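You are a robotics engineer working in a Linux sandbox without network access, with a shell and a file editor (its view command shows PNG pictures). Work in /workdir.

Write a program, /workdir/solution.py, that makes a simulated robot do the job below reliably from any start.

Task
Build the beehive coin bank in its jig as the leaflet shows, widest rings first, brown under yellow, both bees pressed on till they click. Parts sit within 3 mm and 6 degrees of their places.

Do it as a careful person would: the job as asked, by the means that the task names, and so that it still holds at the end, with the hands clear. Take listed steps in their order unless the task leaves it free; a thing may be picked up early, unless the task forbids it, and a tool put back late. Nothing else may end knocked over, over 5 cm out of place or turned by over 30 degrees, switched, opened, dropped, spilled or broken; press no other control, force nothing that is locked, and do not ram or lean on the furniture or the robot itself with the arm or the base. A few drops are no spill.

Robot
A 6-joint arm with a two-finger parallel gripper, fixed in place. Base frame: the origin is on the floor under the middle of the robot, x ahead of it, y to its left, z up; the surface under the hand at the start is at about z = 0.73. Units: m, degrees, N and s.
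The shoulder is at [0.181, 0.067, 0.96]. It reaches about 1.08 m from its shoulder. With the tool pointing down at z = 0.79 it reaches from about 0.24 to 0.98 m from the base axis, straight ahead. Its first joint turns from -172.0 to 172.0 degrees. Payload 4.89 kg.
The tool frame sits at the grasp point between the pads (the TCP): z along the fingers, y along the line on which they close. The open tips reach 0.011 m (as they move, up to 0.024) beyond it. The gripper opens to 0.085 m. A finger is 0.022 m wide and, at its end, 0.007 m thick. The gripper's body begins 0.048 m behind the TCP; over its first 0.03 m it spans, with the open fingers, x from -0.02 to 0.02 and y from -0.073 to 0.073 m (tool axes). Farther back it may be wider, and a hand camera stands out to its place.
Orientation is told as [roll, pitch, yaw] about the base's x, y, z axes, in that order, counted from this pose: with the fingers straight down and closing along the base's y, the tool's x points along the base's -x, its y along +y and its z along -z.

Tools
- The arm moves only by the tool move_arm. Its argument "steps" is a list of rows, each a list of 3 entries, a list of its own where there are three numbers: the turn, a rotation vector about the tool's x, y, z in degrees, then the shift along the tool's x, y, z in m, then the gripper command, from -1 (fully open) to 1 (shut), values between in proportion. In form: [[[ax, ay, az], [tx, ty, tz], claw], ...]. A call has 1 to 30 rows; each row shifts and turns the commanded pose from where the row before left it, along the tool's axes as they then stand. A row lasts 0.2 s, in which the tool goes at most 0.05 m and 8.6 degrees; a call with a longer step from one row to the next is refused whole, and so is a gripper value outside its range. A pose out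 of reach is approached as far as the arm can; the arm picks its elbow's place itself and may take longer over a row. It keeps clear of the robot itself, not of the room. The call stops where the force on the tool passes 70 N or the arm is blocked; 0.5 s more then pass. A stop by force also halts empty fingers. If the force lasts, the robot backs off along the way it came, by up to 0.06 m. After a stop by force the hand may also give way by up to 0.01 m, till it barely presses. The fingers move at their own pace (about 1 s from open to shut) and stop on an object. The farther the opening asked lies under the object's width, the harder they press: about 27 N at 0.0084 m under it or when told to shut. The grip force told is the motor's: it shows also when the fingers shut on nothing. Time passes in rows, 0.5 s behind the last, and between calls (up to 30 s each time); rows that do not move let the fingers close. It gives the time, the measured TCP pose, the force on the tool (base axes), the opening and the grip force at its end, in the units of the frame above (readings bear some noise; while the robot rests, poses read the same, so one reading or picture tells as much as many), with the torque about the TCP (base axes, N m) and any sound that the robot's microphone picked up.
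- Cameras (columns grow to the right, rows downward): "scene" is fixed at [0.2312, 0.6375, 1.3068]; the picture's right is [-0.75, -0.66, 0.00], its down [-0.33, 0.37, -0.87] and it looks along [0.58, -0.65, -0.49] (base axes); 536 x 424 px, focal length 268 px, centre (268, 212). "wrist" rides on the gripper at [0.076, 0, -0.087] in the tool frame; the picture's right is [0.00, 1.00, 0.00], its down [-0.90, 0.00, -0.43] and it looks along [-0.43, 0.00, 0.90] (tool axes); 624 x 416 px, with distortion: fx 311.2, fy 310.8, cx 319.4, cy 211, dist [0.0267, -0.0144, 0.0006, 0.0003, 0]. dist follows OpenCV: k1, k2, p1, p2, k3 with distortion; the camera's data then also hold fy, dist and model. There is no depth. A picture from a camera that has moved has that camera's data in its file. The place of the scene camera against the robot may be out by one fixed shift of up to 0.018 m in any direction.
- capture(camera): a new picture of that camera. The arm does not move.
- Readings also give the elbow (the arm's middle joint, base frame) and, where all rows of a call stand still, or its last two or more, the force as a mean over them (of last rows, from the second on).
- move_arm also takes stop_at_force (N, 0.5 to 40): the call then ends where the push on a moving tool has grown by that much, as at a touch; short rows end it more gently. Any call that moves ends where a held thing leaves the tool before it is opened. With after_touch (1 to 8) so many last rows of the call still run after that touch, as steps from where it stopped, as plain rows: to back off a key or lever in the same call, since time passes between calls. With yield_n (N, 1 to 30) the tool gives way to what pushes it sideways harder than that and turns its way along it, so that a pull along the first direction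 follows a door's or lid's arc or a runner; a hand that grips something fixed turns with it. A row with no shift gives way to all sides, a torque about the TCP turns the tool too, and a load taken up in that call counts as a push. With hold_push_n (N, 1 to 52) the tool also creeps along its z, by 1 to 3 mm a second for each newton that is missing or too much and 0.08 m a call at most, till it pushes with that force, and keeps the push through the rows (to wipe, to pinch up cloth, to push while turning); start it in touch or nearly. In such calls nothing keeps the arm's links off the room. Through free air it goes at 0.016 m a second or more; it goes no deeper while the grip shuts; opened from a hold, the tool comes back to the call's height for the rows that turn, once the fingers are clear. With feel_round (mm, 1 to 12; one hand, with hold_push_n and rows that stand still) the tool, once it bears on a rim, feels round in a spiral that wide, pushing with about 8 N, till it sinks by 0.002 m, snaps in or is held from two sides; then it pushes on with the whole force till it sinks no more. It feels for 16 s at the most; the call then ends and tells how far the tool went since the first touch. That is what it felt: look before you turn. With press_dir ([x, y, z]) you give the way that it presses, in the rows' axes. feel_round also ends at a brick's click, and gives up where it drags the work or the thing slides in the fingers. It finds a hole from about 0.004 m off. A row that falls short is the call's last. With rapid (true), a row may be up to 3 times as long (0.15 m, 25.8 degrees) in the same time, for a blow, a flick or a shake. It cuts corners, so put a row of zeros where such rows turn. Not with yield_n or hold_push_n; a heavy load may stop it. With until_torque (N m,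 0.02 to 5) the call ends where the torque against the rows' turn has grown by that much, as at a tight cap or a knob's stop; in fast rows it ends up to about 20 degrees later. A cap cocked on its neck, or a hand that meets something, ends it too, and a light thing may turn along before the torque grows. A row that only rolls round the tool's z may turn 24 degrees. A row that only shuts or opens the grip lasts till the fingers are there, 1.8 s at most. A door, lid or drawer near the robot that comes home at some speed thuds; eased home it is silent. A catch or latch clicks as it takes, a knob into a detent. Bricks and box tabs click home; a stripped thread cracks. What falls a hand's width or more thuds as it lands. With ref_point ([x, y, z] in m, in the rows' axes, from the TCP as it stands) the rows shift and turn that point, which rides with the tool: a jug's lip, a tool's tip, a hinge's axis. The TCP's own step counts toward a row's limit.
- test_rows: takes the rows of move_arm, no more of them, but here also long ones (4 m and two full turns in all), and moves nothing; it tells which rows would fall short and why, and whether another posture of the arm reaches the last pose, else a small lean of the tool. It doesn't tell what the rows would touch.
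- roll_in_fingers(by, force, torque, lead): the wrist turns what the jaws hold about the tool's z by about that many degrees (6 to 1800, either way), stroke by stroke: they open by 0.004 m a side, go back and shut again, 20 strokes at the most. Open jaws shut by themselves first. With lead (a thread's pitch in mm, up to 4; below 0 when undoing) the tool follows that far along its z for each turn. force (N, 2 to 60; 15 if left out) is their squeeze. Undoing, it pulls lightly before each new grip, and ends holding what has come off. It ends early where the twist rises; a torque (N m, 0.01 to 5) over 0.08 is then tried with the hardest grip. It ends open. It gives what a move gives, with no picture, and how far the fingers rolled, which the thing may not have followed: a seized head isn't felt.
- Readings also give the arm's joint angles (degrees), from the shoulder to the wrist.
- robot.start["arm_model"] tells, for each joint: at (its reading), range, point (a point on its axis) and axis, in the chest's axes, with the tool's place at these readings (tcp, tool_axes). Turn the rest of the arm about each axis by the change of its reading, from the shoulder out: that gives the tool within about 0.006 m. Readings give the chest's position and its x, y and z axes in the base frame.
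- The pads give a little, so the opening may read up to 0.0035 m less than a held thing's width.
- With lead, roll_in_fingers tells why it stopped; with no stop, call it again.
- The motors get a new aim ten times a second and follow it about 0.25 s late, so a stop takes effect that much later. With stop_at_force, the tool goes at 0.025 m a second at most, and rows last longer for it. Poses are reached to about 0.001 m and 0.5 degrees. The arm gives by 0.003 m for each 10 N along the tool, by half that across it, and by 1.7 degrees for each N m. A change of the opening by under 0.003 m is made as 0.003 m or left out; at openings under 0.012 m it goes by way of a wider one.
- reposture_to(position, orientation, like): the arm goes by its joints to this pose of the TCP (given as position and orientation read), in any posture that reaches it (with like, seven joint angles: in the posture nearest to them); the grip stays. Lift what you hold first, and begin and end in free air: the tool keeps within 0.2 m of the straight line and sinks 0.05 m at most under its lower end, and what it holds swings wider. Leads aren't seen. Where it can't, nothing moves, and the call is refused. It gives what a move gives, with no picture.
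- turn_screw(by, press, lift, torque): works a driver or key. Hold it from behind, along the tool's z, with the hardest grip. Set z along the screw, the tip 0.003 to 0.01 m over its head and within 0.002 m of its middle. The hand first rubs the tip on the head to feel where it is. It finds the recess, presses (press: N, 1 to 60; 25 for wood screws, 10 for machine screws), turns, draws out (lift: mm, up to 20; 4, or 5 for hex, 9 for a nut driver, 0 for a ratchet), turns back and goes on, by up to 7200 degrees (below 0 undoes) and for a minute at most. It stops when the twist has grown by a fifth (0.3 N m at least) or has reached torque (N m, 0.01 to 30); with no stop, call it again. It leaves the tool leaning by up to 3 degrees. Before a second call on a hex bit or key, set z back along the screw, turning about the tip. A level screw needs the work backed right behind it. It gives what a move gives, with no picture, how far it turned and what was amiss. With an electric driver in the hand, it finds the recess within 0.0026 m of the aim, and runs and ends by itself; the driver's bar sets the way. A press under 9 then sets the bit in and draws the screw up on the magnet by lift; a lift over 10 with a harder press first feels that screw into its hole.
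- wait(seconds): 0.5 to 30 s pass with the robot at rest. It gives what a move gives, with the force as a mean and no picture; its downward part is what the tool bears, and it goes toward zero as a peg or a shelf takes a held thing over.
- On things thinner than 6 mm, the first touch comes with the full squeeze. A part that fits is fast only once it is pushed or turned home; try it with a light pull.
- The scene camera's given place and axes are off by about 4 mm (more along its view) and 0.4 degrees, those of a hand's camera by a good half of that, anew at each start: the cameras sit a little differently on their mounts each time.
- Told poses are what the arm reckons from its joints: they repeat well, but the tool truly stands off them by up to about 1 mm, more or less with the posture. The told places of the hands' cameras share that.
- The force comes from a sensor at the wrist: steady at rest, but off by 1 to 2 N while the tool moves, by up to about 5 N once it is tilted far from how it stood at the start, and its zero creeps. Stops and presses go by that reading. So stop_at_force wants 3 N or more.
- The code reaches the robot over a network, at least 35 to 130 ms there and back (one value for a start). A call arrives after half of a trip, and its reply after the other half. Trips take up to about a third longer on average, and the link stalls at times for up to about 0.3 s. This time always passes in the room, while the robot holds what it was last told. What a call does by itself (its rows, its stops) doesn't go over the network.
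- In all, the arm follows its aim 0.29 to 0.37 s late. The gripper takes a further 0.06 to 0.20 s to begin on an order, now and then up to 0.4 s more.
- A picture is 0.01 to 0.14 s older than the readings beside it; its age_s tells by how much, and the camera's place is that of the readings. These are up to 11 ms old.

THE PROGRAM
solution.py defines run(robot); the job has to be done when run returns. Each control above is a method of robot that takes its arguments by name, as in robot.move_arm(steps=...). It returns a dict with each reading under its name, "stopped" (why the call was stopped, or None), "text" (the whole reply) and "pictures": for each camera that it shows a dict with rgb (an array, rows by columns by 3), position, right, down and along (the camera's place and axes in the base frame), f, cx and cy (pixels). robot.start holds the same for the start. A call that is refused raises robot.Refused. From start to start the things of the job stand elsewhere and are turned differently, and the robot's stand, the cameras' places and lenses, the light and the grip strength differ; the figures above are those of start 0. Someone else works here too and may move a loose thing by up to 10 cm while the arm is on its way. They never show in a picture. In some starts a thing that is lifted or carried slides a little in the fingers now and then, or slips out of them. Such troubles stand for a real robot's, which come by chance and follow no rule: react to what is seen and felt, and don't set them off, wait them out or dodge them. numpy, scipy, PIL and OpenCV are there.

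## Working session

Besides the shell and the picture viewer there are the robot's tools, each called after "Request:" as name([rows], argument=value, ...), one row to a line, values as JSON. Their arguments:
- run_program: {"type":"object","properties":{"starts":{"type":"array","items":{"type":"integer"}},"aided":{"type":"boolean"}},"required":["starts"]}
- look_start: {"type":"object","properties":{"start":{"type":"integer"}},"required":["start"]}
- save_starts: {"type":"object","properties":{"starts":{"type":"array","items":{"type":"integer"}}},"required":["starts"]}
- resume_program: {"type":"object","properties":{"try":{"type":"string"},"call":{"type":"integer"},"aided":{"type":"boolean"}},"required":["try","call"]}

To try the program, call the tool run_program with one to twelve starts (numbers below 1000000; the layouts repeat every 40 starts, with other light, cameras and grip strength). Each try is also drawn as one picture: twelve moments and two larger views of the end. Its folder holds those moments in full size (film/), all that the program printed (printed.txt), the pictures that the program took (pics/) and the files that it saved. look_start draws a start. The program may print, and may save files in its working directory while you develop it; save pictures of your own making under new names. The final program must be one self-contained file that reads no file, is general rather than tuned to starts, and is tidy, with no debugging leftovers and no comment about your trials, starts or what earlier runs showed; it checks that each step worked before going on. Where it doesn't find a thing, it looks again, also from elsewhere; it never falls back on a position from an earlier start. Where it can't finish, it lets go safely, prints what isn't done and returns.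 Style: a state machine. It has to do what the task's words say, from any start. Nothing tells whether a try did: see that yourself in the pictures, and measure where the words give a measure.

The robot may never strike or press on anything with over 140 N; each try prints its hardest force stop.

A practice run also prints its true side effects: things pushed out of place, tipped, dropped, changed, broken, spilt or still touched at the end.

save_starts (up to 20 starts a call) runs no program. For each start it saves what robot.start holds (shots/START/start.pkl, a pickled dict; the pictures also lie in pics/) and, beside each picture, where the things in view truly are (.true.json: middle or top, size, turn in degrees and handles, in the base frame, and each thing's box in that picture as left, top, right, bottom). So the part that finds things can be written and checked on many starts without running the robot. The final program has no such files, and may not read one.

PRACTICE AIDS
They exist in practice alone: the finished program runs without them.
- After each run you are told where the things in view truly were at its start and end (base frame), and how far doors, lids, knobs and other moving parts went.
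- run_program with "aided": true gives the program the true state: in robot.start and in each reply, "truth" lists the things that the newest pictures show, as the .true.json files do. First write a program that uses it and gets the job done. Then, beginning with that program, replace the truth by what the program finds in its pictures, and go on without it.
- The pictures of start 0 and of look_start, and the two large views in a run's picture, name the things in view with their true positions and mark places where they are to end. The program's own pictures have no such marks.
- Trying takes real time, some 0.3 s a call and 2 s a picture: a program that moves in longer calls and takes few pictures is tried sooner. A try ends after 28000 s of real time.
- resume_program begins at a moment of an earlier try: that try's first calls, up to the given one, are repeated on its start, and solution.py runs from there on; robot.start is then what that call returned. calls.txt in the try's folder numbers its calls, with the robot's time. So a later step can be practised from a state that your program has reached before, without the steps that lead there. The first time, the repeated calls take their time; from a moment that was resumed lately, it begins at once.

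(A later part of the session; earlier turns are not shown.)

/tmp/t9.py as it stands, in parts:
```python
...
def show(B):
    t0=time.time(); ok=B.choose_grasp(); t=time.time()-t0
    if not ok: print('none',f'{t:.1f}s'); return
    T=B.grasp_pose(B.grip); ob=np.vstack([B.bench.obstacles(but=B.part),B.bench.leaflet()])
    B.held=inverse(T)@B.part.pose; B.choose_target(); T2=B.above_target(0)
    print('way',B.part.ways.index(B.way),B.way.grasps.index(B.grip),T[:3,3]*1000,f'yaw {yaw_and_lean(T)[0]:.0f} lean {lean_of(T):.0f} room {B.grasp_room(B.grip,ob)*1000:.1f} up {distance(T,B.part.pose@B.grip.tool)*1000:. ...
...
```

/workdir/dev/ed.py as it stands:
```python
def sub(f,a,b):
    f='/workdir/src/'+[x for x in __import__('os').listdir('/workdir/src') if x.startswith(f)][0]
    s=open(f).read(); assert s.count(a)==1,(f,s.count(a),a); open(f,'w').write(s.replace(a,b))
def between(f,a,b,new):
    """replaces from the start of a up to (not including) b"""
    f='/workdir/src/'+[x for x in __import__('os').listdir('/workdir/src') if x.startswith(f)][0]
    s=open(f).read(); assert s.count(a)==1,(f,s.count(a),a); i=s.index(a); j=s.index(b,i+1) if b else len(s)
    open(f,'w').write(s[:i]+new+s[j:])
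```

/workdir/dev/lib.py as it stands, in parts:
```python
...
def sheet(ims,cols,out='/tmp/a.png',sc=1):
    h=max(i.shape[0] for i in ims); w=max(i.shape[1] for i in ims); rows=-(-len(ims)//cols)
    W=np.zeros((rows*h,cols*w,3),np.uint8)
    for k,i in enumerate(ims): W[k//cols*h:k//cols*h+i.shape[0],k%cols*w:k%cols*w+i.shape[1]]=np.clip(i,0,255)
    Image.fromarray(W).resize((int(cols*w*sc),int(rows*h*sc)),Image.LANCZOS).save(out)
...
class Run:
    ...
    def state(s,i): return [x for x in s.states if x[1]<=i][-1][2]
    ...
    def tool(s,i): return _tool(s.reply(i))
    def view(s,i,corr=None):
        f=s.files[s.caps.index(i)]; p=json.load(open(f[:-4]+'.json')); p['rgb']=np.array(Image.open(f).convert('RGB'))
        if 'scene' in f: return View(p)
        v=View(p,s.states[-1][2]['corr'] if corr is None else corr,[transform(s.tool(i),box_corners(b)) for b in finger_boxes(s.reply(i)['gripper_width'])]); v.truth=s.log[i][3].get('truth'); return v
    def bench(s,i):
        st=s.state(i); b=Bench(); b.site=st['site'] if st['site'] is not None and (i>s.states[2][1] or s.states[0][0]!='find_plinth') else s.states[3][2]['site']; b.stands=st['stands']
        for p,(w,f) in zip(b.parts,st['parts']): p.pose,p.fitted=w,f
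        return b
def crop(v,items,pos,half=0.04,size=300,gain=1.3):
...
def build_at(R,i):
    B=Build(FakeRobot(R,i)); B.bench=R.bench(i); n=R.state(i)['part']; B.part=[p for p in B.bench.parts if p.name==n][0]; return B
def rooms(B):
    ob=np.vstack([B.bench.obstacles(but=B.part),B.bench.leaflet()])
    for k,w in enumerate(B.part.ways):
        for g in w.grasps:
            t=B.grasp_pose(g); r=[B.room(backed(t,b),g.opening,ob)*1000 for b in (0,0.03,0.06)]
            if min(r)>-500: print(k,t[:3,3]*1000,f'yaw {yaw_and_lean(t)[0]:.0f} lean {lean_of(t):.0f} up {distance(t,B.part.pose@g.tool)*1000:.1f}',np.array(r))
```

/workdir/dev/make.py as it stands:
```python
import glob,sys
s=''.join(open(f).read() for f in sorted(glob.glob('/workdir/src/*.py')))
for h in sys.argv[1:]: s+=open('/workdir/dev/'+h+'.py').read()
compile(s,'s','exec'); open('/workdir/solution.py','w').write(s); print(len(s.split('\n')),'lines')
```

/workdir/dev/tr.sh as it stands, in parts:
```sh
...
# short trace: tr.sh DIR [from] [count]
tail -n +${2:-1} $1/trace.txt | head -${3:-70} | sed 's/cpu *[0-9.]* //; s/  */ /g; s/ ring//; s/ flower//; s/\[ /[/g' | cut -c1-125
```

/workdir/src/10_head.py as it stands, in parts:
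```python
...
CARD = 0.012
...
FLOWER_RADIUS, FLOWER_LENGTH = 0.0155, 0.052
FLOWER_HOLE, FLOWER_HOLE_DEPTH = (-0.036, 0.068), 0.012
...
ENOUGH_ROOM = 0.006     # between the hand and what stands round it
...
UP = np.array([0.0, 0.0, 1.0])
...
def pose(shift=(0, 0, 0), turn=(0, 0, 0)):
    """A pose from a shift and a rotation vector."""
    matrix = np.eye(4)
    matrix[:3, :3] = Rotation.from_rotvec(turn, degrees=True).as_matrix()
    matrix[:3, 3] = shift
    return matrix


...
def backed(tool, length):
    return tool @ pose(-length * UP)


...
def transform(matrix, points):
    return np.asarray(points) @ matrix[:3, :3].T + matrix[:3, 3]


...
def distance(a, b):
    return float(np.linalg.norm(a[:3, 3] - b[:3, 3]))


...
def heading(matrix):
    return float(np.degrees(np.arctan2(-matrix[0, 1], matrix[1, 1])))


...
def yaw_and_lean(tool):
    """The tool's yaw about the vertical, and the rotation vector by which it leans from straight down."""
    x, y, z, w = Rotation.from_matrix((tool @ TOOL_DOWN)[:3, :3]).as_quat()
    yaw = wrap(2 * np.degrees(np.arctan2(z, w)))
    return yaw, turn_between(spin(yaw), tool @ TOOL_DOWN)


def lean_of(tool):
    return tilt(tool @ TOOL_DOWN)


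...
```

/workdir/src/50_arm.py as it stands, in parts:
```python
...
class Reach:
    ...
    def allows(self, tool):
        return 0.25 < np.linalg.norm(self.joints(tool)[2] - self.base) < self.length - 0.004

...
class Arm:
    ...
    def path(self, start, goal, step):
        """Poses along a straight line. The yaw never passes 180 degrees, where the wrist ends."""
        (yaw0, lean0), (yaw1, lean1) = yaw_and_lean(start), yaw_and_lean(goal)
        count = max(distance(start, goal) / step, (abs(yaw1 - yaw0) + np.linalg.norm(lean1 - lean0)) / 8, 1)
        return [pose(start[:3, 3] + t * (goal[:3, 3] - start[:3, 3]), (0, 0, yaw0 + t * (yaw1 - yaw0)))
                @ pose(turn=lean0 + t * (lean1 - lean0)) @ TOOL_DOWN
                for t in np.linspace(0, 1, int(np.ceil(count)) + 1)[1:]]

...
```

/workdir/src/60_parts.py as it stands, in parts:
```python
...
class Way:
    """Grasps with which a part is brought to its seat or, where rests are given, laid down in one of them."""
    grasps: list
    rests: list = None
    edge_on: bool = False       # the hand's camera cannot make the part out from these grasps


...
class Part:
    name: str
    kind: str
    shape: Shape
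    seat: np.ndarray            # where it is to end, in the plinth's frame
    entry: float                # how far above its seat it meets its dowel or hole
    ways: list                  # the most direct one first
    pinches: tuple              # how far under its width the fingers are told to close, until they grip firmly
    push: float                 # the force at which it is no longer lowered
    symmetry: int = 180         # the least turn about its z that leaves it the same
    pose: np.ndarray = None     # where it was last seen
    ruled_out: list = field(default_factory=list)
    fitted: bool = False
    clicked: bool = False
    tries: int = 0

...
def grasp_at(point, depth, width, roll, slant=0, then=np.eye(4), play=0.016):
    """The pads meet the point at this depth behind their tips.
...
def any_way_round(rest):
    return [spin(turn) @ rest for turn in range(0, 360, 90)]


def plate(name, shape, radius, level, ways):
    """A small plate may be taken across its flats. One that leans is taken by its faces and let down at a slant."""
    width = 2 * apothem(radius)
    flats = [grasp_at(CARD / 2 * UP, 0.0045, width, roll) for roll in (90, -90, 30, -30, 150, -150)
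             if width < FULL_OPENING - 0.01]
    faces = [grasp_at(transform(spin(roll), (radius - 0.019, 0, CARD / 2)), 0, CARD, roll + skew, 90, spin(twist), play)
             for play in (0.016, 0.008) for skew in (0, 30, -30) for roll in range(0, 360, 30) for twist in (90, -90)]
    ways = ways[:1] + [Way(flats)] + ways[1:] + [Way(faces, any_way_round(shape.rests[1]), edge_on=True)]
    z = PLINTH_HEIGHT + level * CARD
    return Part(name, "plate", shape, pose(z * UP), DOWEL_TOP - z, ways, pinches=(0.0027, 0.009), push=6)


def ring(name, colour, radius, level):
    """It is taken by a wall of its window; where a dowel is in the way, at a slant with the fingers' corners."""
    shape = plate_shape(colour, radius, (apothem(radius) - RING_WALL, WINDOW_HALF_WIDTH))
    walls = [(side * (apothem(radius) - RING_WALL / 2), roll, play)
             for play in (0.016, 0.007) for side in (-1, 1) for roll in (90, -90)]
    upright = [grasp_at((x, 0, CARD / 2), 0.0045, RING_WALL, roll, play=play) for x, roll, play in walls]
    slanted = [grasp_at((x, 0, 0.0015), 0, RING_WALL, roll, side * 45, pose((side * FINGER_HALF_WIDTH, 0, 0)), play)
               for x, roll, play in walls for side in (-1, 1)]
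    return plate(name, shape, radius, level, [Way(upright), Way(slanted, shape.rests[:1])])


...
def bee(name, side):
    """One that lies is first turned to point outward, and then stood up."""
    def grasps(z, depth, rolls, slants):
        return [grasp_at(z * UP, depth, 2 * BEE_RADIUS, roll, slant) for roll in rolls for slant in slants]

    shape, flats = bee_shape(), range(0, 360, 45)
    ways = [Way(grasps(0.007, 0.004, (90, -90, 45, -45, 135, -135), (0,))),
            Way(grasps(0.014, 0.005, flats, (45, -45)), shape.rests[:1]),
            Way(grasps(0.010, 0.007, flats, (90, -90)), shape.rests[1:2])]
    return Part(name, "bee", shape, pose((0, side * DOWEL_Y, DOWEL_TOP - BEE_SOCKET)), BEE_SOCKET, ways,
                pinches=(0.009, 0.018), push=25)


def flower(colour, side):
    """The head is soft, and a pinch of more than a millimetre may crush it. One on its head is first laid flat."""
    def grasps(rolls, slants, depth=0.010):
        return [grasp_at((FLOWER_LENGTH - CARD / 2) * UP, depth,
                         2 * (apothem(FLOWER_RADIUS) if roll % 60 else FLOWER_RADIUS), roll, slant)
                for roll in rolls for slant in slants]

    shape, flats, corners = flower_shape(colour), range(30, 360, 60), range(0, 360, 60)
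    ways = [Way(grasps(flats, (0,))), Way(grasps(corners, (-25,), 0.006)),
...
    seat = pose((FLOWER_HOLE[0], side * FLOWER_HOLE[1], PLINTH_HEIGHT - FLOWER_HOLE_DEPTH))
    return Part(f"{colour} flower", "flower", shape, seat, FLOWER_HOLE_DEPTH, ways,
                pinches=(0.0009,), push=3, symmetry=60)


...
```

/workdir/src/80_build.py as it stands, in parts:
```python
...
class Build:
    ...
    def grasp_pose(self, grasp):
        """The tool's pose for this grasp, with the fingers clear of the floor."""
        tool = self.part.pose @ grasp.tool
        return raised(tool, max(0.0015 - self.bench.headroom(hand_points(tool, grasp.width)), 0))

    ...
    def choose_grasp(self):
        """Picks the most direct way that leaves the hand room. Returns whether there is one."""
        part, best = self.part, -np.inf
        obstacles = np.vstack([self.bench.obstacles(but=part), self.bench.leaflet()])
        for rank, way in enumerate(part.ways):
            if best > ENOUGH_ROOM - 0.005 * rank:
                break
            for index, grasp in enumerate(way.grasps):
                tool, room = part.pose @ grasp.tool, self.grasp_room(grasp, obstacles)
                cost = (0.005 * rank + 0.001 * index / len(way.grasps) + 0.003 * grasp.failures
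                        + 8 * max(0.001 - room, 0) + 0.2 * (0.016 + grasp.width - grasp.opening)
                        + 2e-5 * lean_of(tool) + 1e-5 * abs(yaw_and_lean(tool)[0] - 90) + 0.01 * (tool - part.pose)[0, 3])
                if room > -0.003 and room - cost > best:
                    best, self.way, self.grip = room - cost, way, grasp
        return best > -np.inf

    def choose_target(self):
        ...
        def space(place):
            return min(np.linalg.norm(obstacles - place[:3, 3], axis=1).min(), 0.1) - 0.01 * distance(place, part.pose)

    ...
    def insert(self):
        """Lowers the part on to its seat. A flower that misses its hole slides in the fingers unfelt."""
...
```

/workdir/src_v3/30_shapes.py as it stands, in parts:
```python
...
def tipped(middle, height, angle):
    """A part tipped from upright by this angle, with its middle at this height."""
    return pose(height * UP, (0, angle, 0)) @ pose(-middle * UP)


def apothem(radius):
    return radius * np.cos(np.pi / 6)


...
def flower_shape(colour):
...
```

```bash
cd /workdir && for s in 9 39; do echo "== $s"; grep "pink" runs/027_start$s/trace.txt | tail -n +5 | head -40 | sed 's/cpu *[0-9.]* //; s/  */ /g; s/:pink flower//' | cut -c1-110; done; echo == 1;  grep "pink" runs/027_start1/trace.txt | tail -n +5 | head -14 | sed 's/cpu *[0-9.]* //; s/  */ /g; s/:pink flower//' | cut -c1-110
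```

```text
== 9
 215 380.5 search w85.1 f0.1 err [ 5. -0.5 -7.2] yaw 25.6 tilt 75.0/94 
 215 380.5 find w85.1 f0.1 err [ 5. -0.5 -7.2] yaw 25.6 tilt 75.0/94 
 222 421.8 search w85.1 f0.1 err [ 1.5 0.9 -1.7] yaw 6.9 tilt 87.6/94 
 225 455.8 find w47.1 f0.0 err [ 0.9 -0.2 -1.7] yaw 9.9 tilt 87.6/94 
 229 461.6 grasp w30.4 f0.0 held [44.8 0.8 4.1] 
 231 467.8 carry w30.4 f0.7 held [44.8 0.8 4.1] 
 236 474.4 lay_down w41.0 f0.1 
 239 478.9 find w47.1 f0.0 err [-0.3 1. -1.6] yaw -8.8 tilt 75.0/74 
 243 484.7 grasp w30.4 f0.1 held [19.5 -0. 58.2] 
 244 490.7 carry w30.4 f0.0 held [19.5 -0. 58.2] 
 245 490.7 align w30.4 f0.0 held [19.5 -0. 58.2] err [-75.8 297.3 45.5] yaw -12.0 tilt 0.2/74 
 249 495.1 recover w41.0 f0.0 
 251 497.2 verify w41.0 f0.0 
 258 510.7 search w85.1 f0.1 err [ 1.4 -0.4 -0.2] yaw -7.3 tilt 75.0/74 
 261 545.1 find w47.1 f0.0 err [ 0.7 0.2 -0.2] yaw -6.0 tilt 75.0/74 
 265 551.0 grasp w30.4 f0.0 held [18.6 0. 59. ] 
 266 557.0 carry w30.4 f0.0 held [18.6 0. 59. ] 
 267 557.0 align w30.4 f0.0 held [18.6 0. 59. ] err [-77.9 297.1 45.9] yaw -2.9 tilt 0.2/74 
 271 561.3 recover w41.0 f0.1 
 273 563.4 verify w41.0 f0.1 
 280 577.0 search w85.1 f0.1 err [ 2.4 -1.9 -0.2] yaw 23.1 tilt 75.0/74 
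 283 611.3 find w47.1 f0.0 err [ 0.4 -0.2 -0.2] yaw 28.0 tilt 75.0/74 
 287 617.2 grasp w30.4 f0.1 held [19.6 -0. 59.6] 
 288 623.7 carry w30.4 f0.6 held [19.6 -0. 59.6] 
 289 623.7 align w30.4 f0.6 held [19.4 -0. 59.2] err [-0.3 -0.3 -0.2] yaw -2.9 tilt 0.3/2 
 296 631.8 insert w41.4 f0.1 
 298 634.1 verify w41.4 f0.0 
 298 634.1 next_part w41.4 f0.0 
== 39
 212 381.3 search w85.2 f0.1 err [-0. -0.2 -0.4] yaw -2.1 tilt 75.0/74 
 215 416.7 find w47.1 f0.1 err [ 0.4 0.2 -0.4] yaw -1.1 tilt 75.0/74 
 219 423.0 grasp w30.3 f0.0 held [-44.4 0. 25.7] 
 220 428.9 carry w30.3 f0.5 held [-44.4 0. 25.7] 
 225 435.9 lay_down w41.1 f0.1 
 229 447.5 find w47.1 f0.1 err [ 0.3 0.4 -1.8] yaw -2.8 tilt 75.0/74 
 233 453.5 grasp w30.3 f0.1 held [19.2 0. 58.8] 
 235 463.4 carry w30.3 f0.1 held [19.2 0. 58.8] 
 236 463.4 align w30.3 f0.1 held [19.2 0. 58.8] err [ 53.1 -163.6 45.1] yaw 3.7 tilt 0.4/74 
 240 468.4 recover w41.1 f0.2 
 242 470.6 verify w41.1 f0.0 
 249 484.7 search w85.2 f0.0 err [ 1.4 -0.5 -0.4] yaw 7.6 tilt 75.0/74 
 252 523.3 find w47.1 f0.1 err [ 1.2 0.3 -0.4] yaw 8.6 tilt 75.0/74 
 256 529.5 grasp w30.3 f0.0 held [20.4 -0. 59.1] 
 258 539.3 carry w30.3 f0.1 held [20.4 -0. 59.1] 
 259 539.3 align w30.3 f0.1 held [20.4 -0. 59.1] err [ 54.3 -160.8 45. ] yaw 16.2 tilt 0.1/74 
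 263 543.7 recover w41.1 f0.0 
 265 546.1 verify w41.1 f0.0 
 272 560.0 search w85.2 f0.0 err [ 0.9 0.1 -0.4] yaw -15.2 tilt 75.0/74 
 275 598.5 find w47.1 f0.0 err [ 0.5 0.5 -0.4] yaw -13.5 tilt 75.0/74 
 279 604.5 grasp w30.3 f0.4 held [19.2 0. 58.3] 
 281 614.4 carry w30.3 f0.1 held [19.2 0. 58.3] 
 282 614.4 align w30.3 f0.1 held [19.4 -0. 58.8] err [ 0.4 -1.9 -0.3] yaw 14.1 tilt 0.3/1 
 289 623.4 insert w41.7 f0.1 
 291 625.8 verify w41.7 f0.0 
 291 625.8 next_part w41.7 f0.0 
 294 629.6 find w47.1 f0.1 err [ 1. -0.5 -0.4] yaw -0.5 tilt 0.0/0 
 301 664.5 search w85.2 f0.2 err [ 1. -0.5 -0.4] yaw -0.5 tilt 0.0/0 
 303 666.8 verify w85.2 f0.1 
 303 666.8 next_part w85.2 f0.1 
 306 672.8 find w47.1 f0.2 err [ 8.2 -1.3 -6.4] yaw -1.8 tilt 0.0/0 
 306 672.8 grasp w47.1 f0.2 
 309 677.5 find w47.1 f0.0 err [39.9 1.7 -4.4] yaw -3.3 tilt 75.0/0 
 309 677.5 find w47.1 f0.0 err [39.9 1.7 -4.4] yaw -3.3 tilt 75.0/0 
 316 713.2 search w85.2 f0.1 err [39.9 1.7 -4.4] yaw -3.3 tilt 75.0/0 
 318 715.6 verify w85.2 f0.0 
 318 715.6 next_part w85.2 f0.0 
 321 721.4 find w47.1 f0.2 err [ 8.4 -1.3 -6.4] yaw -0.6 tilt 0.0/0 
 321 721.4 grasp w47.1 f0.2 
 324 726.1 find w47.1 f0.1 err [39.5 1.3 -4.4] yaw -2.4 tilt 75.0/0 
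== 1
 212 371.0 search w84.7 f0.0 err [ 1.8 0.3 -0.1] yaw -4.1 tilt 75.0/74 
 215 408.5 find w46.7 f0.2 err [ 1. 0.4 -0.1] yaw -4.5 tilt 75.0/74 
 219 414.8 grasp w29.9 f0.8 held [-44.4 0. 26.1] 
 220 421.2 carry w29.9 f0.7 held [-44.4 0. 26.1] 
 225 427.5 lay_down w41.2 f0.1 
 228 434.3 find w47.3 f0.1 err [ 1.1 2.3 -2.3] yaw -5.3 tilt 75.1/74 
 232 440.4 grasp w29.9 f0.4 held [44. 0. 25.6] 
 233 442.7 carry w29.9 f0.5 held [44. 0. 25.6] 
 238 449.0 lay_down w41.2 f0.0 
 241 451.4 find w47.3 f0.1 err [ 0.7 1.4 -2.4] yaw -6.7 tilt 74.6/74 
 245 457.4 grasp w30.4 f0.7 held [44.3 0. 24.9] 
 246 459.8 carry w30.4 f0.1 held [44.3 0. 24.9] 
 251 466.2 lay_down w41.2 f0.1 
 254 468.7 find w47.3 f0.0 err [ 0.3 1.8 -2.1] yaw -5.5 tilt 75.2/74 
```

```bash
cd /workdir && python3 - <<'E'
import sys; sys.path.insert(0,'dev')
from ed import *
sub('80','''            return min(np.linalg.norm(obstacles - place[:3, 3], axis=1).min(), 0.1) - 0.01 * distance(place, part.pose)''',
'''            gap = np.linalg.norm(obstacles - place[:3, 3], axis=1).min()
            return min(gap, 0.09) - 0.01 * distance(place, part.pose) - 0.05 * np.hypot(*place[:2, 3])''')
between('60','def flower(colour','    seat = pose((FLOWER_HOLE','''def flower(colour, side):
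    """The head is soft, and a pinch of more than a millimetre may crush it. One on its head is first laid flat."""
    def grasps(rolls, slants, depth=0.010, play=0.016):
        return [grasp_at((FLOWER_LENGTH - CARD / 2) * UP, depth, 2 * apothem(FLOWER_RADIUS) if roll % 60 else 0.0302,
                         roll, slant, play=play) for roll in rolls for slant in slants]

    shape, flats, corners = flower_shape(colour), range(30, 360, 60), range(0, 360, 60)
    ways = [Way(grasps(flats, (0,)) + grasps(flats, (0,), 0.006, 0.008)), Way(grasps(corners, (-25,), 0.006)),
            Way(grasps(corners, (75, -75, 45, 105, -105)), shape.rests[1:2]),
            Way(grasps(flats, (145,), 0.002), any_way_round(tipped(FLOWER_LENGTH / 2, FLOWER_RADIUS, 88)))]
''')
E
python3 - <<'E'
import sys; sys.path.insert(0,'/workdir/dev'); sys.path.insert(0,'/tmp')
from lib import *
from t9 import show
R=Run('runs/027_start1'); B=build_at(R,225); g=B.part.ways[1].grasps
for x in g:
    t=B.grasp_pose(x); print(t[:3,3]*1000,round(yaw_and_lean(t)[0]),round(lean_of(t)),[B.arm.reach.allows(backed(t,b)) for b in (0,.06)],distance(t,B.part.pose@x.tool)*1000)
show(B); show(build_at(R,212))
R=Run('runs/027_start39'); B=build_at(R,291); show(B); print(B.part.pose[:3,3],heading(B.part.pose)); rooms(B)
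E
```

```text
[887.75 265.84 823.04] -168 88 [np.False_, np.False_] 59.71287389122115
[881.4  266.79 860.86] -90 100 [np.False_, np.False_] 101.06362579809746
[875.06 265.86 822.72] -12 88 [np.False_, np.False_] 59.369581330404046
[875.07 263.98 797.98] 45 64 [np.True_, np.True_] 27.55865148339154
[881.42 263.03 774.81] 90 50 [np.False_, np.False_] 0.8517467776718579
[887.76 263.96 798.12] 134 64 [np.False_, np.False_] 27.71473186072104
way 2 21 [881.4  249.75 776.17] yaw 90 lean 0 room 6.0 up 0.0 0.1s ->  [751.45 200.46 778.37] yaw 90 lean 0 room 6.0
way 2 5 [911.63 151.35 778.37] yaw 68 lean 0 room 6.0 up 0.0 0.1s ->  [751.45 200.46 778.37] yaw -90 lean 0 room 6.0
way 1 5 [753.03 124.55 817.27] yaw -74 lean 25 room 6.0 up 0.0 0.2s ->  [750.82 123.93 817.27] yaw -60 lean 25 room 6.0
[0.75 0.12 0.76] -14.463577415635669
0 [754.99 117.5  866.67] yaw 16 lean 0 up 51.5 [-5.94  5.3   6.  ]
0 [754.99 117.5  815.17] yaw 76 lean 0 up 0.0 [-29.7   0.3   6. ]
0 [754.99 117.5  815.17] yaw -104 lean 0 up 0.0 [-29.7   0.3   6. ]
0 [754.99 117.5  815.17] yaw -44 lean 0 up 0.0 [-3.39  6.    6.  ]
0 [754.99 117.5  866.67] yaw 16 lean 0 up 47.5 [-5.88  4.25  6.  ]
0 [754.99 117.5  819.17] yaw 76 lean 0 up 0.0 [-2.74  3.96  6.  ]
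0 [754.99 117.5  819.17] yaw -104 lean 0 up 0.0 [-2.74  3.96  6.  ]
0 [754.99 117.5  819.17] yaw -44 lean 0 up 0.0 [0.61 6.   6.  ]
1 [747.9  119.33 817.27] yaw -14 lean 25 up 0.0 [1.91 6.   6.  ]
1 [749.86 112.27 873.31] yaw 46 lean 25 up 56.0 [-7.73  5.51  6.  ]
1 [756.95 110.44 838.26] yaw 106 lean 25 up 21.0 [-22.8   -7.12  -3.43]
1 [753.03 124.55 817.27] yaw -74 lean 25 up 0.0 [6. 6. 6.]
2 [752.46 126.58 810.99] yaw 106 lean 45 up 0.0 [6. 6. 6.]
2 [757.51 108.41 873.05] yaw -74 lean 45 up 62.1 [-7.12 -5.78 -2.88]
```

```bash
cd /workdir && python3 - <<'E'
import sys; sys.path.insert(0,'dev')
from ed import *
sub('60','''    grasps: list
    rests: list = None
''','''    grasps: list
    detour: float = 0           # the room for the hand that it must gain to be worth its trouble
    rests: list = None
''')
sub('60','ways[:1] + [Way(flats)] + ways[1:] + [Way(faces, any_way_round(shape.rests[1]), edge_on=True)]','ways + [Way(flats, 0.005), Way(faces, 0.015, any_way_round(shape.rests[1]), edge_on=True)]')
sub('60','Way(slanted, shape.rests[:1])','Way(slanted, 0.010, shape.rests[:1])')
sub('60','(45, -45)), shape.rests[:1])','(45, -45)), 0.012, shape.rests[:1])')
sub('60','(90, -90)), shape.rests[1:2])','(90, -90)), 0.02, shape.rests[1:2])')
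sub('60','Way(grasps(corners, (-25,), 0.006)),','Way(grasps(corners, (-25,), 0.006), 0.02),')
sub('60','105, -105)), shape.rests[1:2])','105, -105)), 0.03, shape.rests[1:2])')
sub('60','0.002), any_way_round(tipped','0.002), 0.03, any_way_round(tipped')
sub('60','    ways: list                  # the most direct one first\n','    ways: list\n')
sub('80','''        for rank, way in enumerate(part.ways):
            if best > ENOUGH_ROOM - 0.005 * rank:
                break
            for index, grasp in enumerate(way.grasps):''','''        for way in part.ways:
            for index, grasp in enumerate(way.grasps if best < ENOUGH_ROOM - way.detour else []):''')
sub('80','cost = (0.005 * rank + ','cost = (way.detour + ')
E
python3 /tmp/t9.py | cut -c1-150 | head -20; python3 dev/make.py hook drop x2
```

```text
026_start9 53 way 3 37 [747.47  68.99 851.36] yaw -41 lean 49 room 6.0 up 0.0 0.6s ->  [ 786.53 -209.71  822.87] yaw -90 lean 50 room 6.0
026_start9 65 way 3 37 [747.84  68.82 851.69] yaw -41 lean 49 room 6.0 up 0.0 0.5s ->  [ 811.66 -273.95  822.87] yaw 0 lean 50 room 6.0
026_start9 72 way 3 37 [748.87  67.25 851.75] yaw -40 lean 49 room 6.0 up 0.0 0.6s ->  [ 786.53 -209.71  822.87] yaw -90 lean 50 room 6.0
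026_start39 212 way 2 15 [674.78 193.59 778.17] yaw -14 lean 0 room 6.0 up 0.0 0.1s ->  [700.9  249.04 778.17] yaw -90 lean 0 room 6.0
026_start39 238 way 3 5 [685.23 139.78 776.81] yaw -11 lean 35 room 6.0 up 3.4 0.1s ->  [702.43 229.71 777.51] yaw -0 lean 57 room 6.0
026_start1 217 way 3 1 [805.65  75.04 795.01] yaw -54 lean 35 room 2.3 up 3.4 0.1s ->  [750.85 182.72 777.71] yaw 90 lean 57 room 6.0
026_start5 222 none 0.0s
widest brown ring way 0 0 [ 842.6  -231.46  775.78] yaw 90 lean 0 room 6.0 up 0.0 0.1s ->  [795.86  51.17 793.78] yaw 90 lean 0 room -2.0
widest yellow ring way 0 0 [839.43 335.29 775.78] yaw 90 lean 0 room 6.0 up 0.0 0.1s ->  [795.86  51.17 805.78] yaw 90 lean 0 room -2.0
wide brown ring way 0 0 [908.37 224.24 775.78] yaw 90 lean 0 room 6.0 up 0.0 0.1s ->  [801.06  51.2  817.78] yaw 90 lean 0 room -2.0
wide yellow ring way 0 0 [ 910.12 -120.27  775.78] yaw 90 lean 0 room 6.0 up 0.0 0.1s ->  [801.06  51.2  829.78] yaw 90 lean 0 room -2.0
narrow brown ring way 0 0 [ 767.24 -120.98  775.78] yaw 90 lean 0 room 6.0 up 0.0 0.1s ->  [806.26  51.23 841.78] yaw 90 lean 0 room -1.0
narrow yellow ring way 0 0 [765.28 223.28 775.78] yaw 90 lean 0 room 6.0 up 0.0 0.1s ->  [806.26  51.23 853.78] yaw 90 lean 0 room -1.0
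narrowest brown ring way 0 0 [709.62 334.33 775.78] yaw 90 lean 0 room 6.0 up 0.0 0.1s ->  [811.45  51.26 865.78] yaw 90 lean 0 room 0.5
narrowest yellow ring way 0 0 [ 713.13 -231.96  775.78] yaw 90 lean 0 room 6.0 up 0.0 0.1s ->  [811.45  51.26 877.78] yaw 90 lean 0 room 1.5
roof way 0 2 [721.65  50.67 770.15] yaw 30 lean 0 room 6.0 up 0.0 0.1s ->  [839.7   51.44 884.15] yaw 30 lean 0 room 1.5
right bee way 0 0 [721.56 -32.14 777.16] yaw 90 lean 0 room 6.0 up 0.0 0.1s ->  [839.84  29.44 905.16] yaw 90 lean 0 room 5.0
left bee way 0 0 [720.9  133.12 777.16] yaw 90 lean 0 room 6.0 up 0.0 0.1s ->  [839.57  73.44 905.16] yaw 90 lean 0 room 5.0
pink flower way 0 1 [955.09   6.96 809.67] yaw 90 lean 0 room 6.0 up 0.0 0.3s ->  [803.29 119.21 815.67] yaw 90 lean 0 room 1.0
blue flower way 0 1 [954.51  97.09 809.67] yaw 90 lean 0 room 6.0 up 0.0 0.3s ->  [804.25 -16.91 815.67] yaw 90 lean 0 room 1.2
1498 lines
```

Request:
run_program(starts=[39,1,12], aided=true)

```text
start 39: the program ran to its end; ended at 564 s after 303 calls; force stops 0; side effects: none; picture: runs/028_start39/film.png
truly, at the start (base frame, m): widest brown ring middle [0.835, -0.233, 0.756], turned -90.0 degrees; widest yellow ring middle [0.835, 0.333, 0.756], turned -90.0 degrees; wide brown ring middle [0.898, 0.222, 0.756], turned -90.0 degrees; wide yellow ring middle [0.898, -0.122, 0.756], turned -90.0 degrees; narrow brown ring middle [0.75, -0.122, 0.756], turned -90.0 degrees; narrow yellow ring middle [0.75, 0.222, 0.756], turned -90.0 degrees; narrowest brown ring middle [0.69, 0.333, 0.756], turned -90.0 degrees; narrowest yellow ring middle [0.69, -0.233, 0.756], turned -90.0 degrees; slotted hive roof middle [0.672, 0.05, 0.756], turned -90.0 degrees; pink card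 flower middle [0.905, 0.005, 0.776], turned -90.0 degrees; blue card flower middle [0.905, 0.095, 0.776], turned -90.0 degrees; bee cap middle [0.672, 0.132, 0.763], turned -90.0 degrees; bee cap middle [0.672, -0.032, 0.763], turned -90.0 degrees; hive plinth middle [0.79, 0.05, 0.82], turned -90.0 degrees; beehive board middle [0.79, 0.05, 0.747], turned -90.0 degrees
truly, at the end (base frame, m): widest brown ring middle [0.79, 0.049, 0.774], turned -90.0 degrees; widest yellow ring middle [0.79, 0.049, 0.786], turned -90.0 degrees; wide brown ring middle [0.791, 0.049, 0.798], turned -90.0 degrees; wide yellow ring middle [0.79, 0.05, 0.81], turned -90.0 degrees; narrow brown ring middle [0.79, 0.05, 0.822], turned -90.0 degrees; narrow yellow ring middle [0.791, 0.05, 0.834], turned -90.0 degrees; narrowest brown ring middle [0.791, 0.049, 0.846], turned -90.0 degrees; narrowest yellow ring middle [0.79, 0.049, 0.858], turned -90.0 degrees; slotted hive roof middle [0.79, 0.049, 0.87], turned -90.0 degrees; pink card flower middle [0.754, 0.118, 0.782], turned 30.0 degrees; blue card flower middle [0.754, -0.018, 0.782], turned -88.0 degrees; bee cap middle [0.79, 0.072, 0.891], turned -90.0 degrees; bee cap middle [0.79, 0.028, 0.891], turned -90.0 degrees; hive plinth middle [0.79, 0.05, 0.82], turned -90.0 degrees; beehive board middle [0.79, 0.05, 0.747], turned -90.0 degrees
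pink flower fin gra car rec sea fin gra car lay fin gra car ali ins rec ali ins ver nex
pink flower fin gra str ver nex
blue flower fin gra car rec sea ver nex
blue flower fin gra str ver nex
last: ins fin None []

start 1: the program ran to its end; ended at 716 s after 379 calls; force stops 0; side effects: none; picture: runs/028_start1/film.png
truly, at the start (base frame, m): widest brown ring middle [0.885, -0.283, 0.756], turned -90.0 degrees; widest yellow ring middle [0.885, 0.283, 0.756], turned -90.0 degrees; wide brown ring middle [0.948, 0.172, 0.756], turned -90.0 degrees; wide yellow ring middle [0.948, -0.172, 0.756], turned -90.0 degrees; narrow brown ring middle [0.8, -0.172, 0.756], turned -90.0 degrees; narrow yellow ring middle [0.8, 0.172, 0.756], turned -90.0 degrees; narrowest brown ring middle [0.74, 0.283, 0.756], turned -90.0 degrees; narrowest yellow ring middle [0.74, -0.283, 0.756], turned -90.0 degrees; slotted hive roof middle [0.722, 0.0, 0.756], turned -90.0 degrees; pink card flower middle [0.955, -0.045, 0.776], turned -90.0 degrees; blue card flower middle [0.955, 0.045, 0.776], turned -90.0 degrees; bee cap middle [0.722, 0.082, 0.763], turned -90.0 degrees; bee cap middle [0.722, -0.082, 0.763], turned -90.0 degrees
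truly, at the end (base frame, m): widest brown ring middle [0.841, -0.001, 0.774], turned -90.0 degrees; widest yellow ring middle [0.84, -0.001, 0.786], turned -90.0 degrees; wide brown ring middle [0.841, 0.001, 0.798], turned -90.0 degrees; wide yellow ring middle [0.841, -0.001, 0.81], turned -90.0 degrees; narrow brown ring middle [0.841, -0.001, 0.822], turned -90.0 degrees; narrow yellow ring middle [0.841, 0.0, 0.834], turned -90.0 degrees; narrowest brown ring middle [0.841, 0.0, 0.846], turned -90.0 degrees; narrowest yellow ring middle [0.841, 0.0, 0.858], turned -90.0 degrees; slotted hive roof middle [0.841, 0.0, 0.87], turned -90.0 degrees; pink card flower middle [0.804, 0.068, 0.782], turned 148.0 degrees; blue card flower middle [0.804, -0.068, 0.782], turned -30.0 degrees; bee cap middle [0.84, 0.022, 0.891], turned -90.0 degrees; bee cap middle [0.84, -0.022, 0.891], turned 90.0 degrees; hive plinth middle [0.84, 0.0, 0.82], turned -90.0 degrees; beehive board middle [0.84, 0.0, 0.747], turned -90.0 degrees
wide brown ring fin gra car rec sea fin gra car ali ins ver nex
right bee fin gra car rec sea fin gra car lay fin gra car lay fin gra car ali ins ver nex
pink flower fin gra car rec sea fin gra car ali ins ver nex
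pink flower fin gra str ver nex
blue flower fin gra car rec sea fin gra car lay fin gra car ali ins ver nex
blue flower fin gra str ver nex
last: ins fin None []

start 12: the program ran to its end; ended at 675 s after 340 calls; force stops 0; side effects: none; picture: runs/028_start12/film.png
truly, at the start (base frame, m): widest brown ring middle [0.785, -0.233, 0.756], turned -90.0 degrees; widest yellow ring middle [0.785, 0.333, 0.756], turned -90.0 degrees; wide brown ring middle [0.848, 0.222, 0.756], turned -90.0 degrees; wide yellow ring middle [0.848, -0.122, 0.756], turned -90.0 degrees; narrow brown ring middle [0.7, -0.122, 0.756], turned -90.0 degrees; narrow yellow ring middle [0.7, 0.222, 0.756], turned -90.0 degrees; narrowest brown ring middle [0.64, 0.333, 0.756], turned -90.0 degrees; narrowest yellow ring middle [0.64, -0.233, 0.756], turned -90.0 degrees; slotted hive roof middle [0.622, 0.05, 0.756], turned -90.0 degrees; pink card flower middle [0.855, 0.005, 0.776], turned -90.0 degrees; blue card flower middle [0.855, 0.095, 0.776], turned -90.0 degrees; bee cap middle [0.622, 0.132, 0.763], turned -90.0 degrees; bee cap middle [0.622, -0.032, 0.763], turned -90.0 degrees
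truly, at the end (base frame, m): widest brown ring middle [0.739, 0.05, 0.774], turned -90.0 degrees; widest yellow ring middle [0.741, 0.049, 0.786], turned -90.0 degrees; wide brown ring middle [0.74, 0.05, 0.798], turned -90.0 degrees; wide yellow ring middle [0.74, 0.05, 0.81], turned -90.0 degrees; narrow brown ring middle [0.74, 0.05, 0.822], turned -90.0 degrees; narrow yellow ring middle [0.74, 0.05, 0.834], turned -90.0 degrees; narrowest brown ring middle [0.74, 0.049, 0.846], turned -90.0 degrees; narrowest yellow ring middle [0.74, 0.05, 0.858], turned -90.0 degrees; slotted hive roof middle [0.74, 0.05, 0.87], turned -90.0 degrees; pink card flower middle [0.705, 0.109, 0.788], turned -72.0 degrees; blue card flower middle [0.855, 0.095, 0.776], turned -90.0 degrees; bee cap middle [0.74, 0.072, 0.891], turned -90.0 degrees; bee cap middle [0.74, 0.028, 0.891], turned -90.0 degrees; hive plinth middle [0.74, 0.05, 0.82], turned -90.0 degrees; beehive board middle [0.74, 0.05, 0.747], turned -90.0 degrees
widest yellow ring fin gra fin fin gra car ali ins ver nex
last: fin gra car rec sea fin gra car lay fin gra car ali ins rec ali ins rec ali ins rec ali ins rec ali ins rec ver sea fin sea fin gra fin sea fin gra fin sea fin gra fin sea fin sea fin fin the pink flower could not be fitted ['pink flower']
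```

```bash
cd /workdir; grep "pink" runs/028_start12/trace.txt | tail -n +5 | head -44 | sed 's/cpu *[0-9.]* //; s/  */ /g; s/:pink flower//' | cut -c1-110; python3 - <<'E'
import sys; sys.path.insert(0,'dev')
from lib import *
R=Run('runs/028_start12'); ims=[]
ids=[i for i in R.caps if 'pink' in R.log[i][1] and R.log[i][1][:3] in ('ali','ins')]
ids=ids[:6]+[i for i in R.caps if i>ids[-1] and R.log[i][1][:3] in('fin','gra','ver')][:6]
for i in ids:
    v=R.view(i); st=R.state(i+1); b=R.bench(i+1); p=b.parts[11]
    P=R.tool(i)@st['held'] if st['held'] is not None else p.pose
    T=[t for t in v.truth if t['name']=='pink card flower']
    print(i,R.log[i][1][:6],[(t['centre'],t['yaw'],t['tilt']) for t in T],transform(P,p.shape.middle)*1000)
    im=crop(v,[(p.shape,P)],transform(P,p.shape.middle),0.04,300); cv2.putText(im,str(i),(4,16),0,0.5,(255,255,255)); ims.append(im)
sheet(ims,4)
E
```

```text
 221 361.1 search w85.2 f0.0 err [-0.5 0.6 -0.2] yaw 25.6 tilt 75.0/74 
 224 394.8 find w46.3 f0.1 err [ 0.1 0. -0.2] yaw 27.6 tilt 75.0/74 
 228 400.4 grasp w29.5 f0.0 held [-44.1 0. 25.5] 
 229 404.5 carry w29.5 f0.7 held [-44.1 0. 25.5] 
 234 410.6 lay_down w40.3 f0.0 
 238 419.8 find w46.3 f0.1 err [ 0.7 -0.4 -2. ] yaw 26.2 tilt 75.0/74 
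 242 425.4 grasp w29.5 f0.0 held [18.7 -0. 59.6] 
 244 435.0 carry w29.5 f0.2 held [18.7 -0. 59.6] 
 245 435.0 align w29.5 f0.2 held [18.8 -0. 59.9] err [ 1.2 -2.2 -1.5] yaw -8.9 tilt 0.1/1 
 248 437.6 insert w29.5 f0.9 held [16.8 -0. 55.4] 
 250 439.6 recover w29.5 f0.4 held [16.7 -0. 55.3] 
 251 439.6 align w29.5 f0.4 held [16.8 -0. 55.5] err [ 0.4 -1.5 -0.5] yaw -7.9 tilt 0.1/1 
 254 442.3 insert w29.5 f0.3 held [14.5 -0. 50.6] 
 256 444.2 recover w29.5 f0.2 held [14.5 -0. 50.6] 
 257 444.2 align w29.5 f0.2 held [14.6 -0. 50.8] err [ 0. -1.2 -0.4] yaw -7.8 tilt 0.2/2 
 260 446.9 insert w29.5 f0.4 held [11.9 -0. 45.2] 
 262 448.9 recover w29.5 f0.1 held [11.9 -0. 45.1] 
 263 448.9 align w29.5 f0.1 held [12. -0. 45.3] err [ 0.3 -0.3 -0.5] yaw -7.3 tilt 0.3/3 
 266 451.5 insert w29.5 f0.4 held [ 8. -0. 36.5] 
 268 453.3 recover w29.5 f0.3 held [ 7.9 -0. 36.4] 
 269 453.3 align w29.5 f0.3 held [ 9.4 -0.1 39.7] err [-1. 0.7 0.2] yaw -7.3 tilt 0.2/6 
 272 455.9 insert w29.5 f0.1 held [ 9.4 -0.1 39.7] 
 276 460.0 recover w40.3 f0.0 
 278 462.2 verify w40.3 f0.1 
 285 475.4 search w85.2 f0.2 err [ 1.7 -8.5 -12.2] yaw -2.1 tilt 0.0/23 
 288 482.8 find w46.3 f0.0 err [ 1.7 -8.5 -12.2] yaw -2.1 tilt 0.0/23 
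 295 496.2 search w85.2 f0.1 err [ 1.2 -10.2 5.8] yaw 2.6 tilt 0.0/23 
 298 511.9 find w34.8 f0.1 err [ 2.6 -12.4 5.8] yaw 0.8 tilt 0.0/23 
 298 511.9 grasp w34.8 f0.1 
 298 511.9 find w34.8 f0.1 err [ 2.6 -12.4 5.8] yaw 0.8 tilt 0.0/23 
 305 527.0 search w85.2 f0.0 err [ 1.4 -10.4 5.8] yaw 4.0 tilt 0.0/23 
 308 542.5 find w34.8 f0.0 err [ 3.3 -12.3 5.8] yaw -0.2 tilt 0.0/23 
 308 542.5 grasp w34.8 f0.0 
 308 542.5 find w34.8 f0.0 err [ 3.3 -12.3 5.8] yaw -0.2 tilt 0.0/23 
 315 557.6 search w85.2 f0.0 err [ 1.4 -10.3 5.8] yaw 3.1 tilt 0.0/23 
 318 573.3 find w35.3 f0.1 err [ 3.1 -12.3 5.8] yaw -0.2 tilt 0.0/23 
 318 573.3 grasp w35.3 f0.1 
 321 581.8 find w46.1 f0.2 err [ 3.1 -12.3 5.8] yaw -0.2 tilt 0.0/23 
 328 596.0 search w85.2 f0.1 err [ 3.7 -6.7 -3.1] yaw -0.1 tilt 7.0/23 
 331 623.0 find w46.1 f0.1 err [ 3.7 -6.7 -3.1] yaw -0.1 tilt 7.0/23 
 338 643.4 search w85.2 f0.0 err [ 26.8 3.2 -10.2] yaw -24.6 tilt 75.0/23 
 338 643.4 find w85.2 f0.0 err [ 26.8 3.2 -10.2] yaw -24.6 tilt 75.0/23 
 339 675.3 finish w85.2 f0.1 
244 align: [([0.704, 0.121, 0.807], -81.0, 1)] [705.19 118.84 805.48]
247 insert [([0.703, 0.12, 0.794], -82.0, 1)] [703.59 118.74 793.23]
250 align: [([0.703, 0.12, 0.806], -82.0, 1)] [703.44 118.47 805.49]
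253 insert [([0.703, 0.12, 0.794], -83.0, 1)] [703.04 118.42 793.81]
256 align: [([0.703, 0.12, 0.806], -82.0, 2)] [703.02 118.78 805.56]
259 insert [([0.703, 0.119, 0.794], -83.0, 3)] [703.2  118.5  793.95]
277 verify [([0.705, 0.109, 0.788], -72.0, 23)] [703.87 118.1  787.87]
287 find:p [([0.705, 0.109, 0.788], -72.0, 23)] [706.66 100.46 775.76]
297 find:p [([0.705, 0.109, 0.788], -72.0, 23)] [707.61  96.6  793.76]
307 find:p [([0.705, 0.109, 0.788], -72.0, 23)] [708.29  96.66 793.76]
317 find:p [([0.705, 0.109, 0.788], -72.0, 23)] [708.07  96.69 793.76]
320 find:p [([0.705, 0.109, 0.788], -72.0, 23)] [708.07  96.69 793.76]
```

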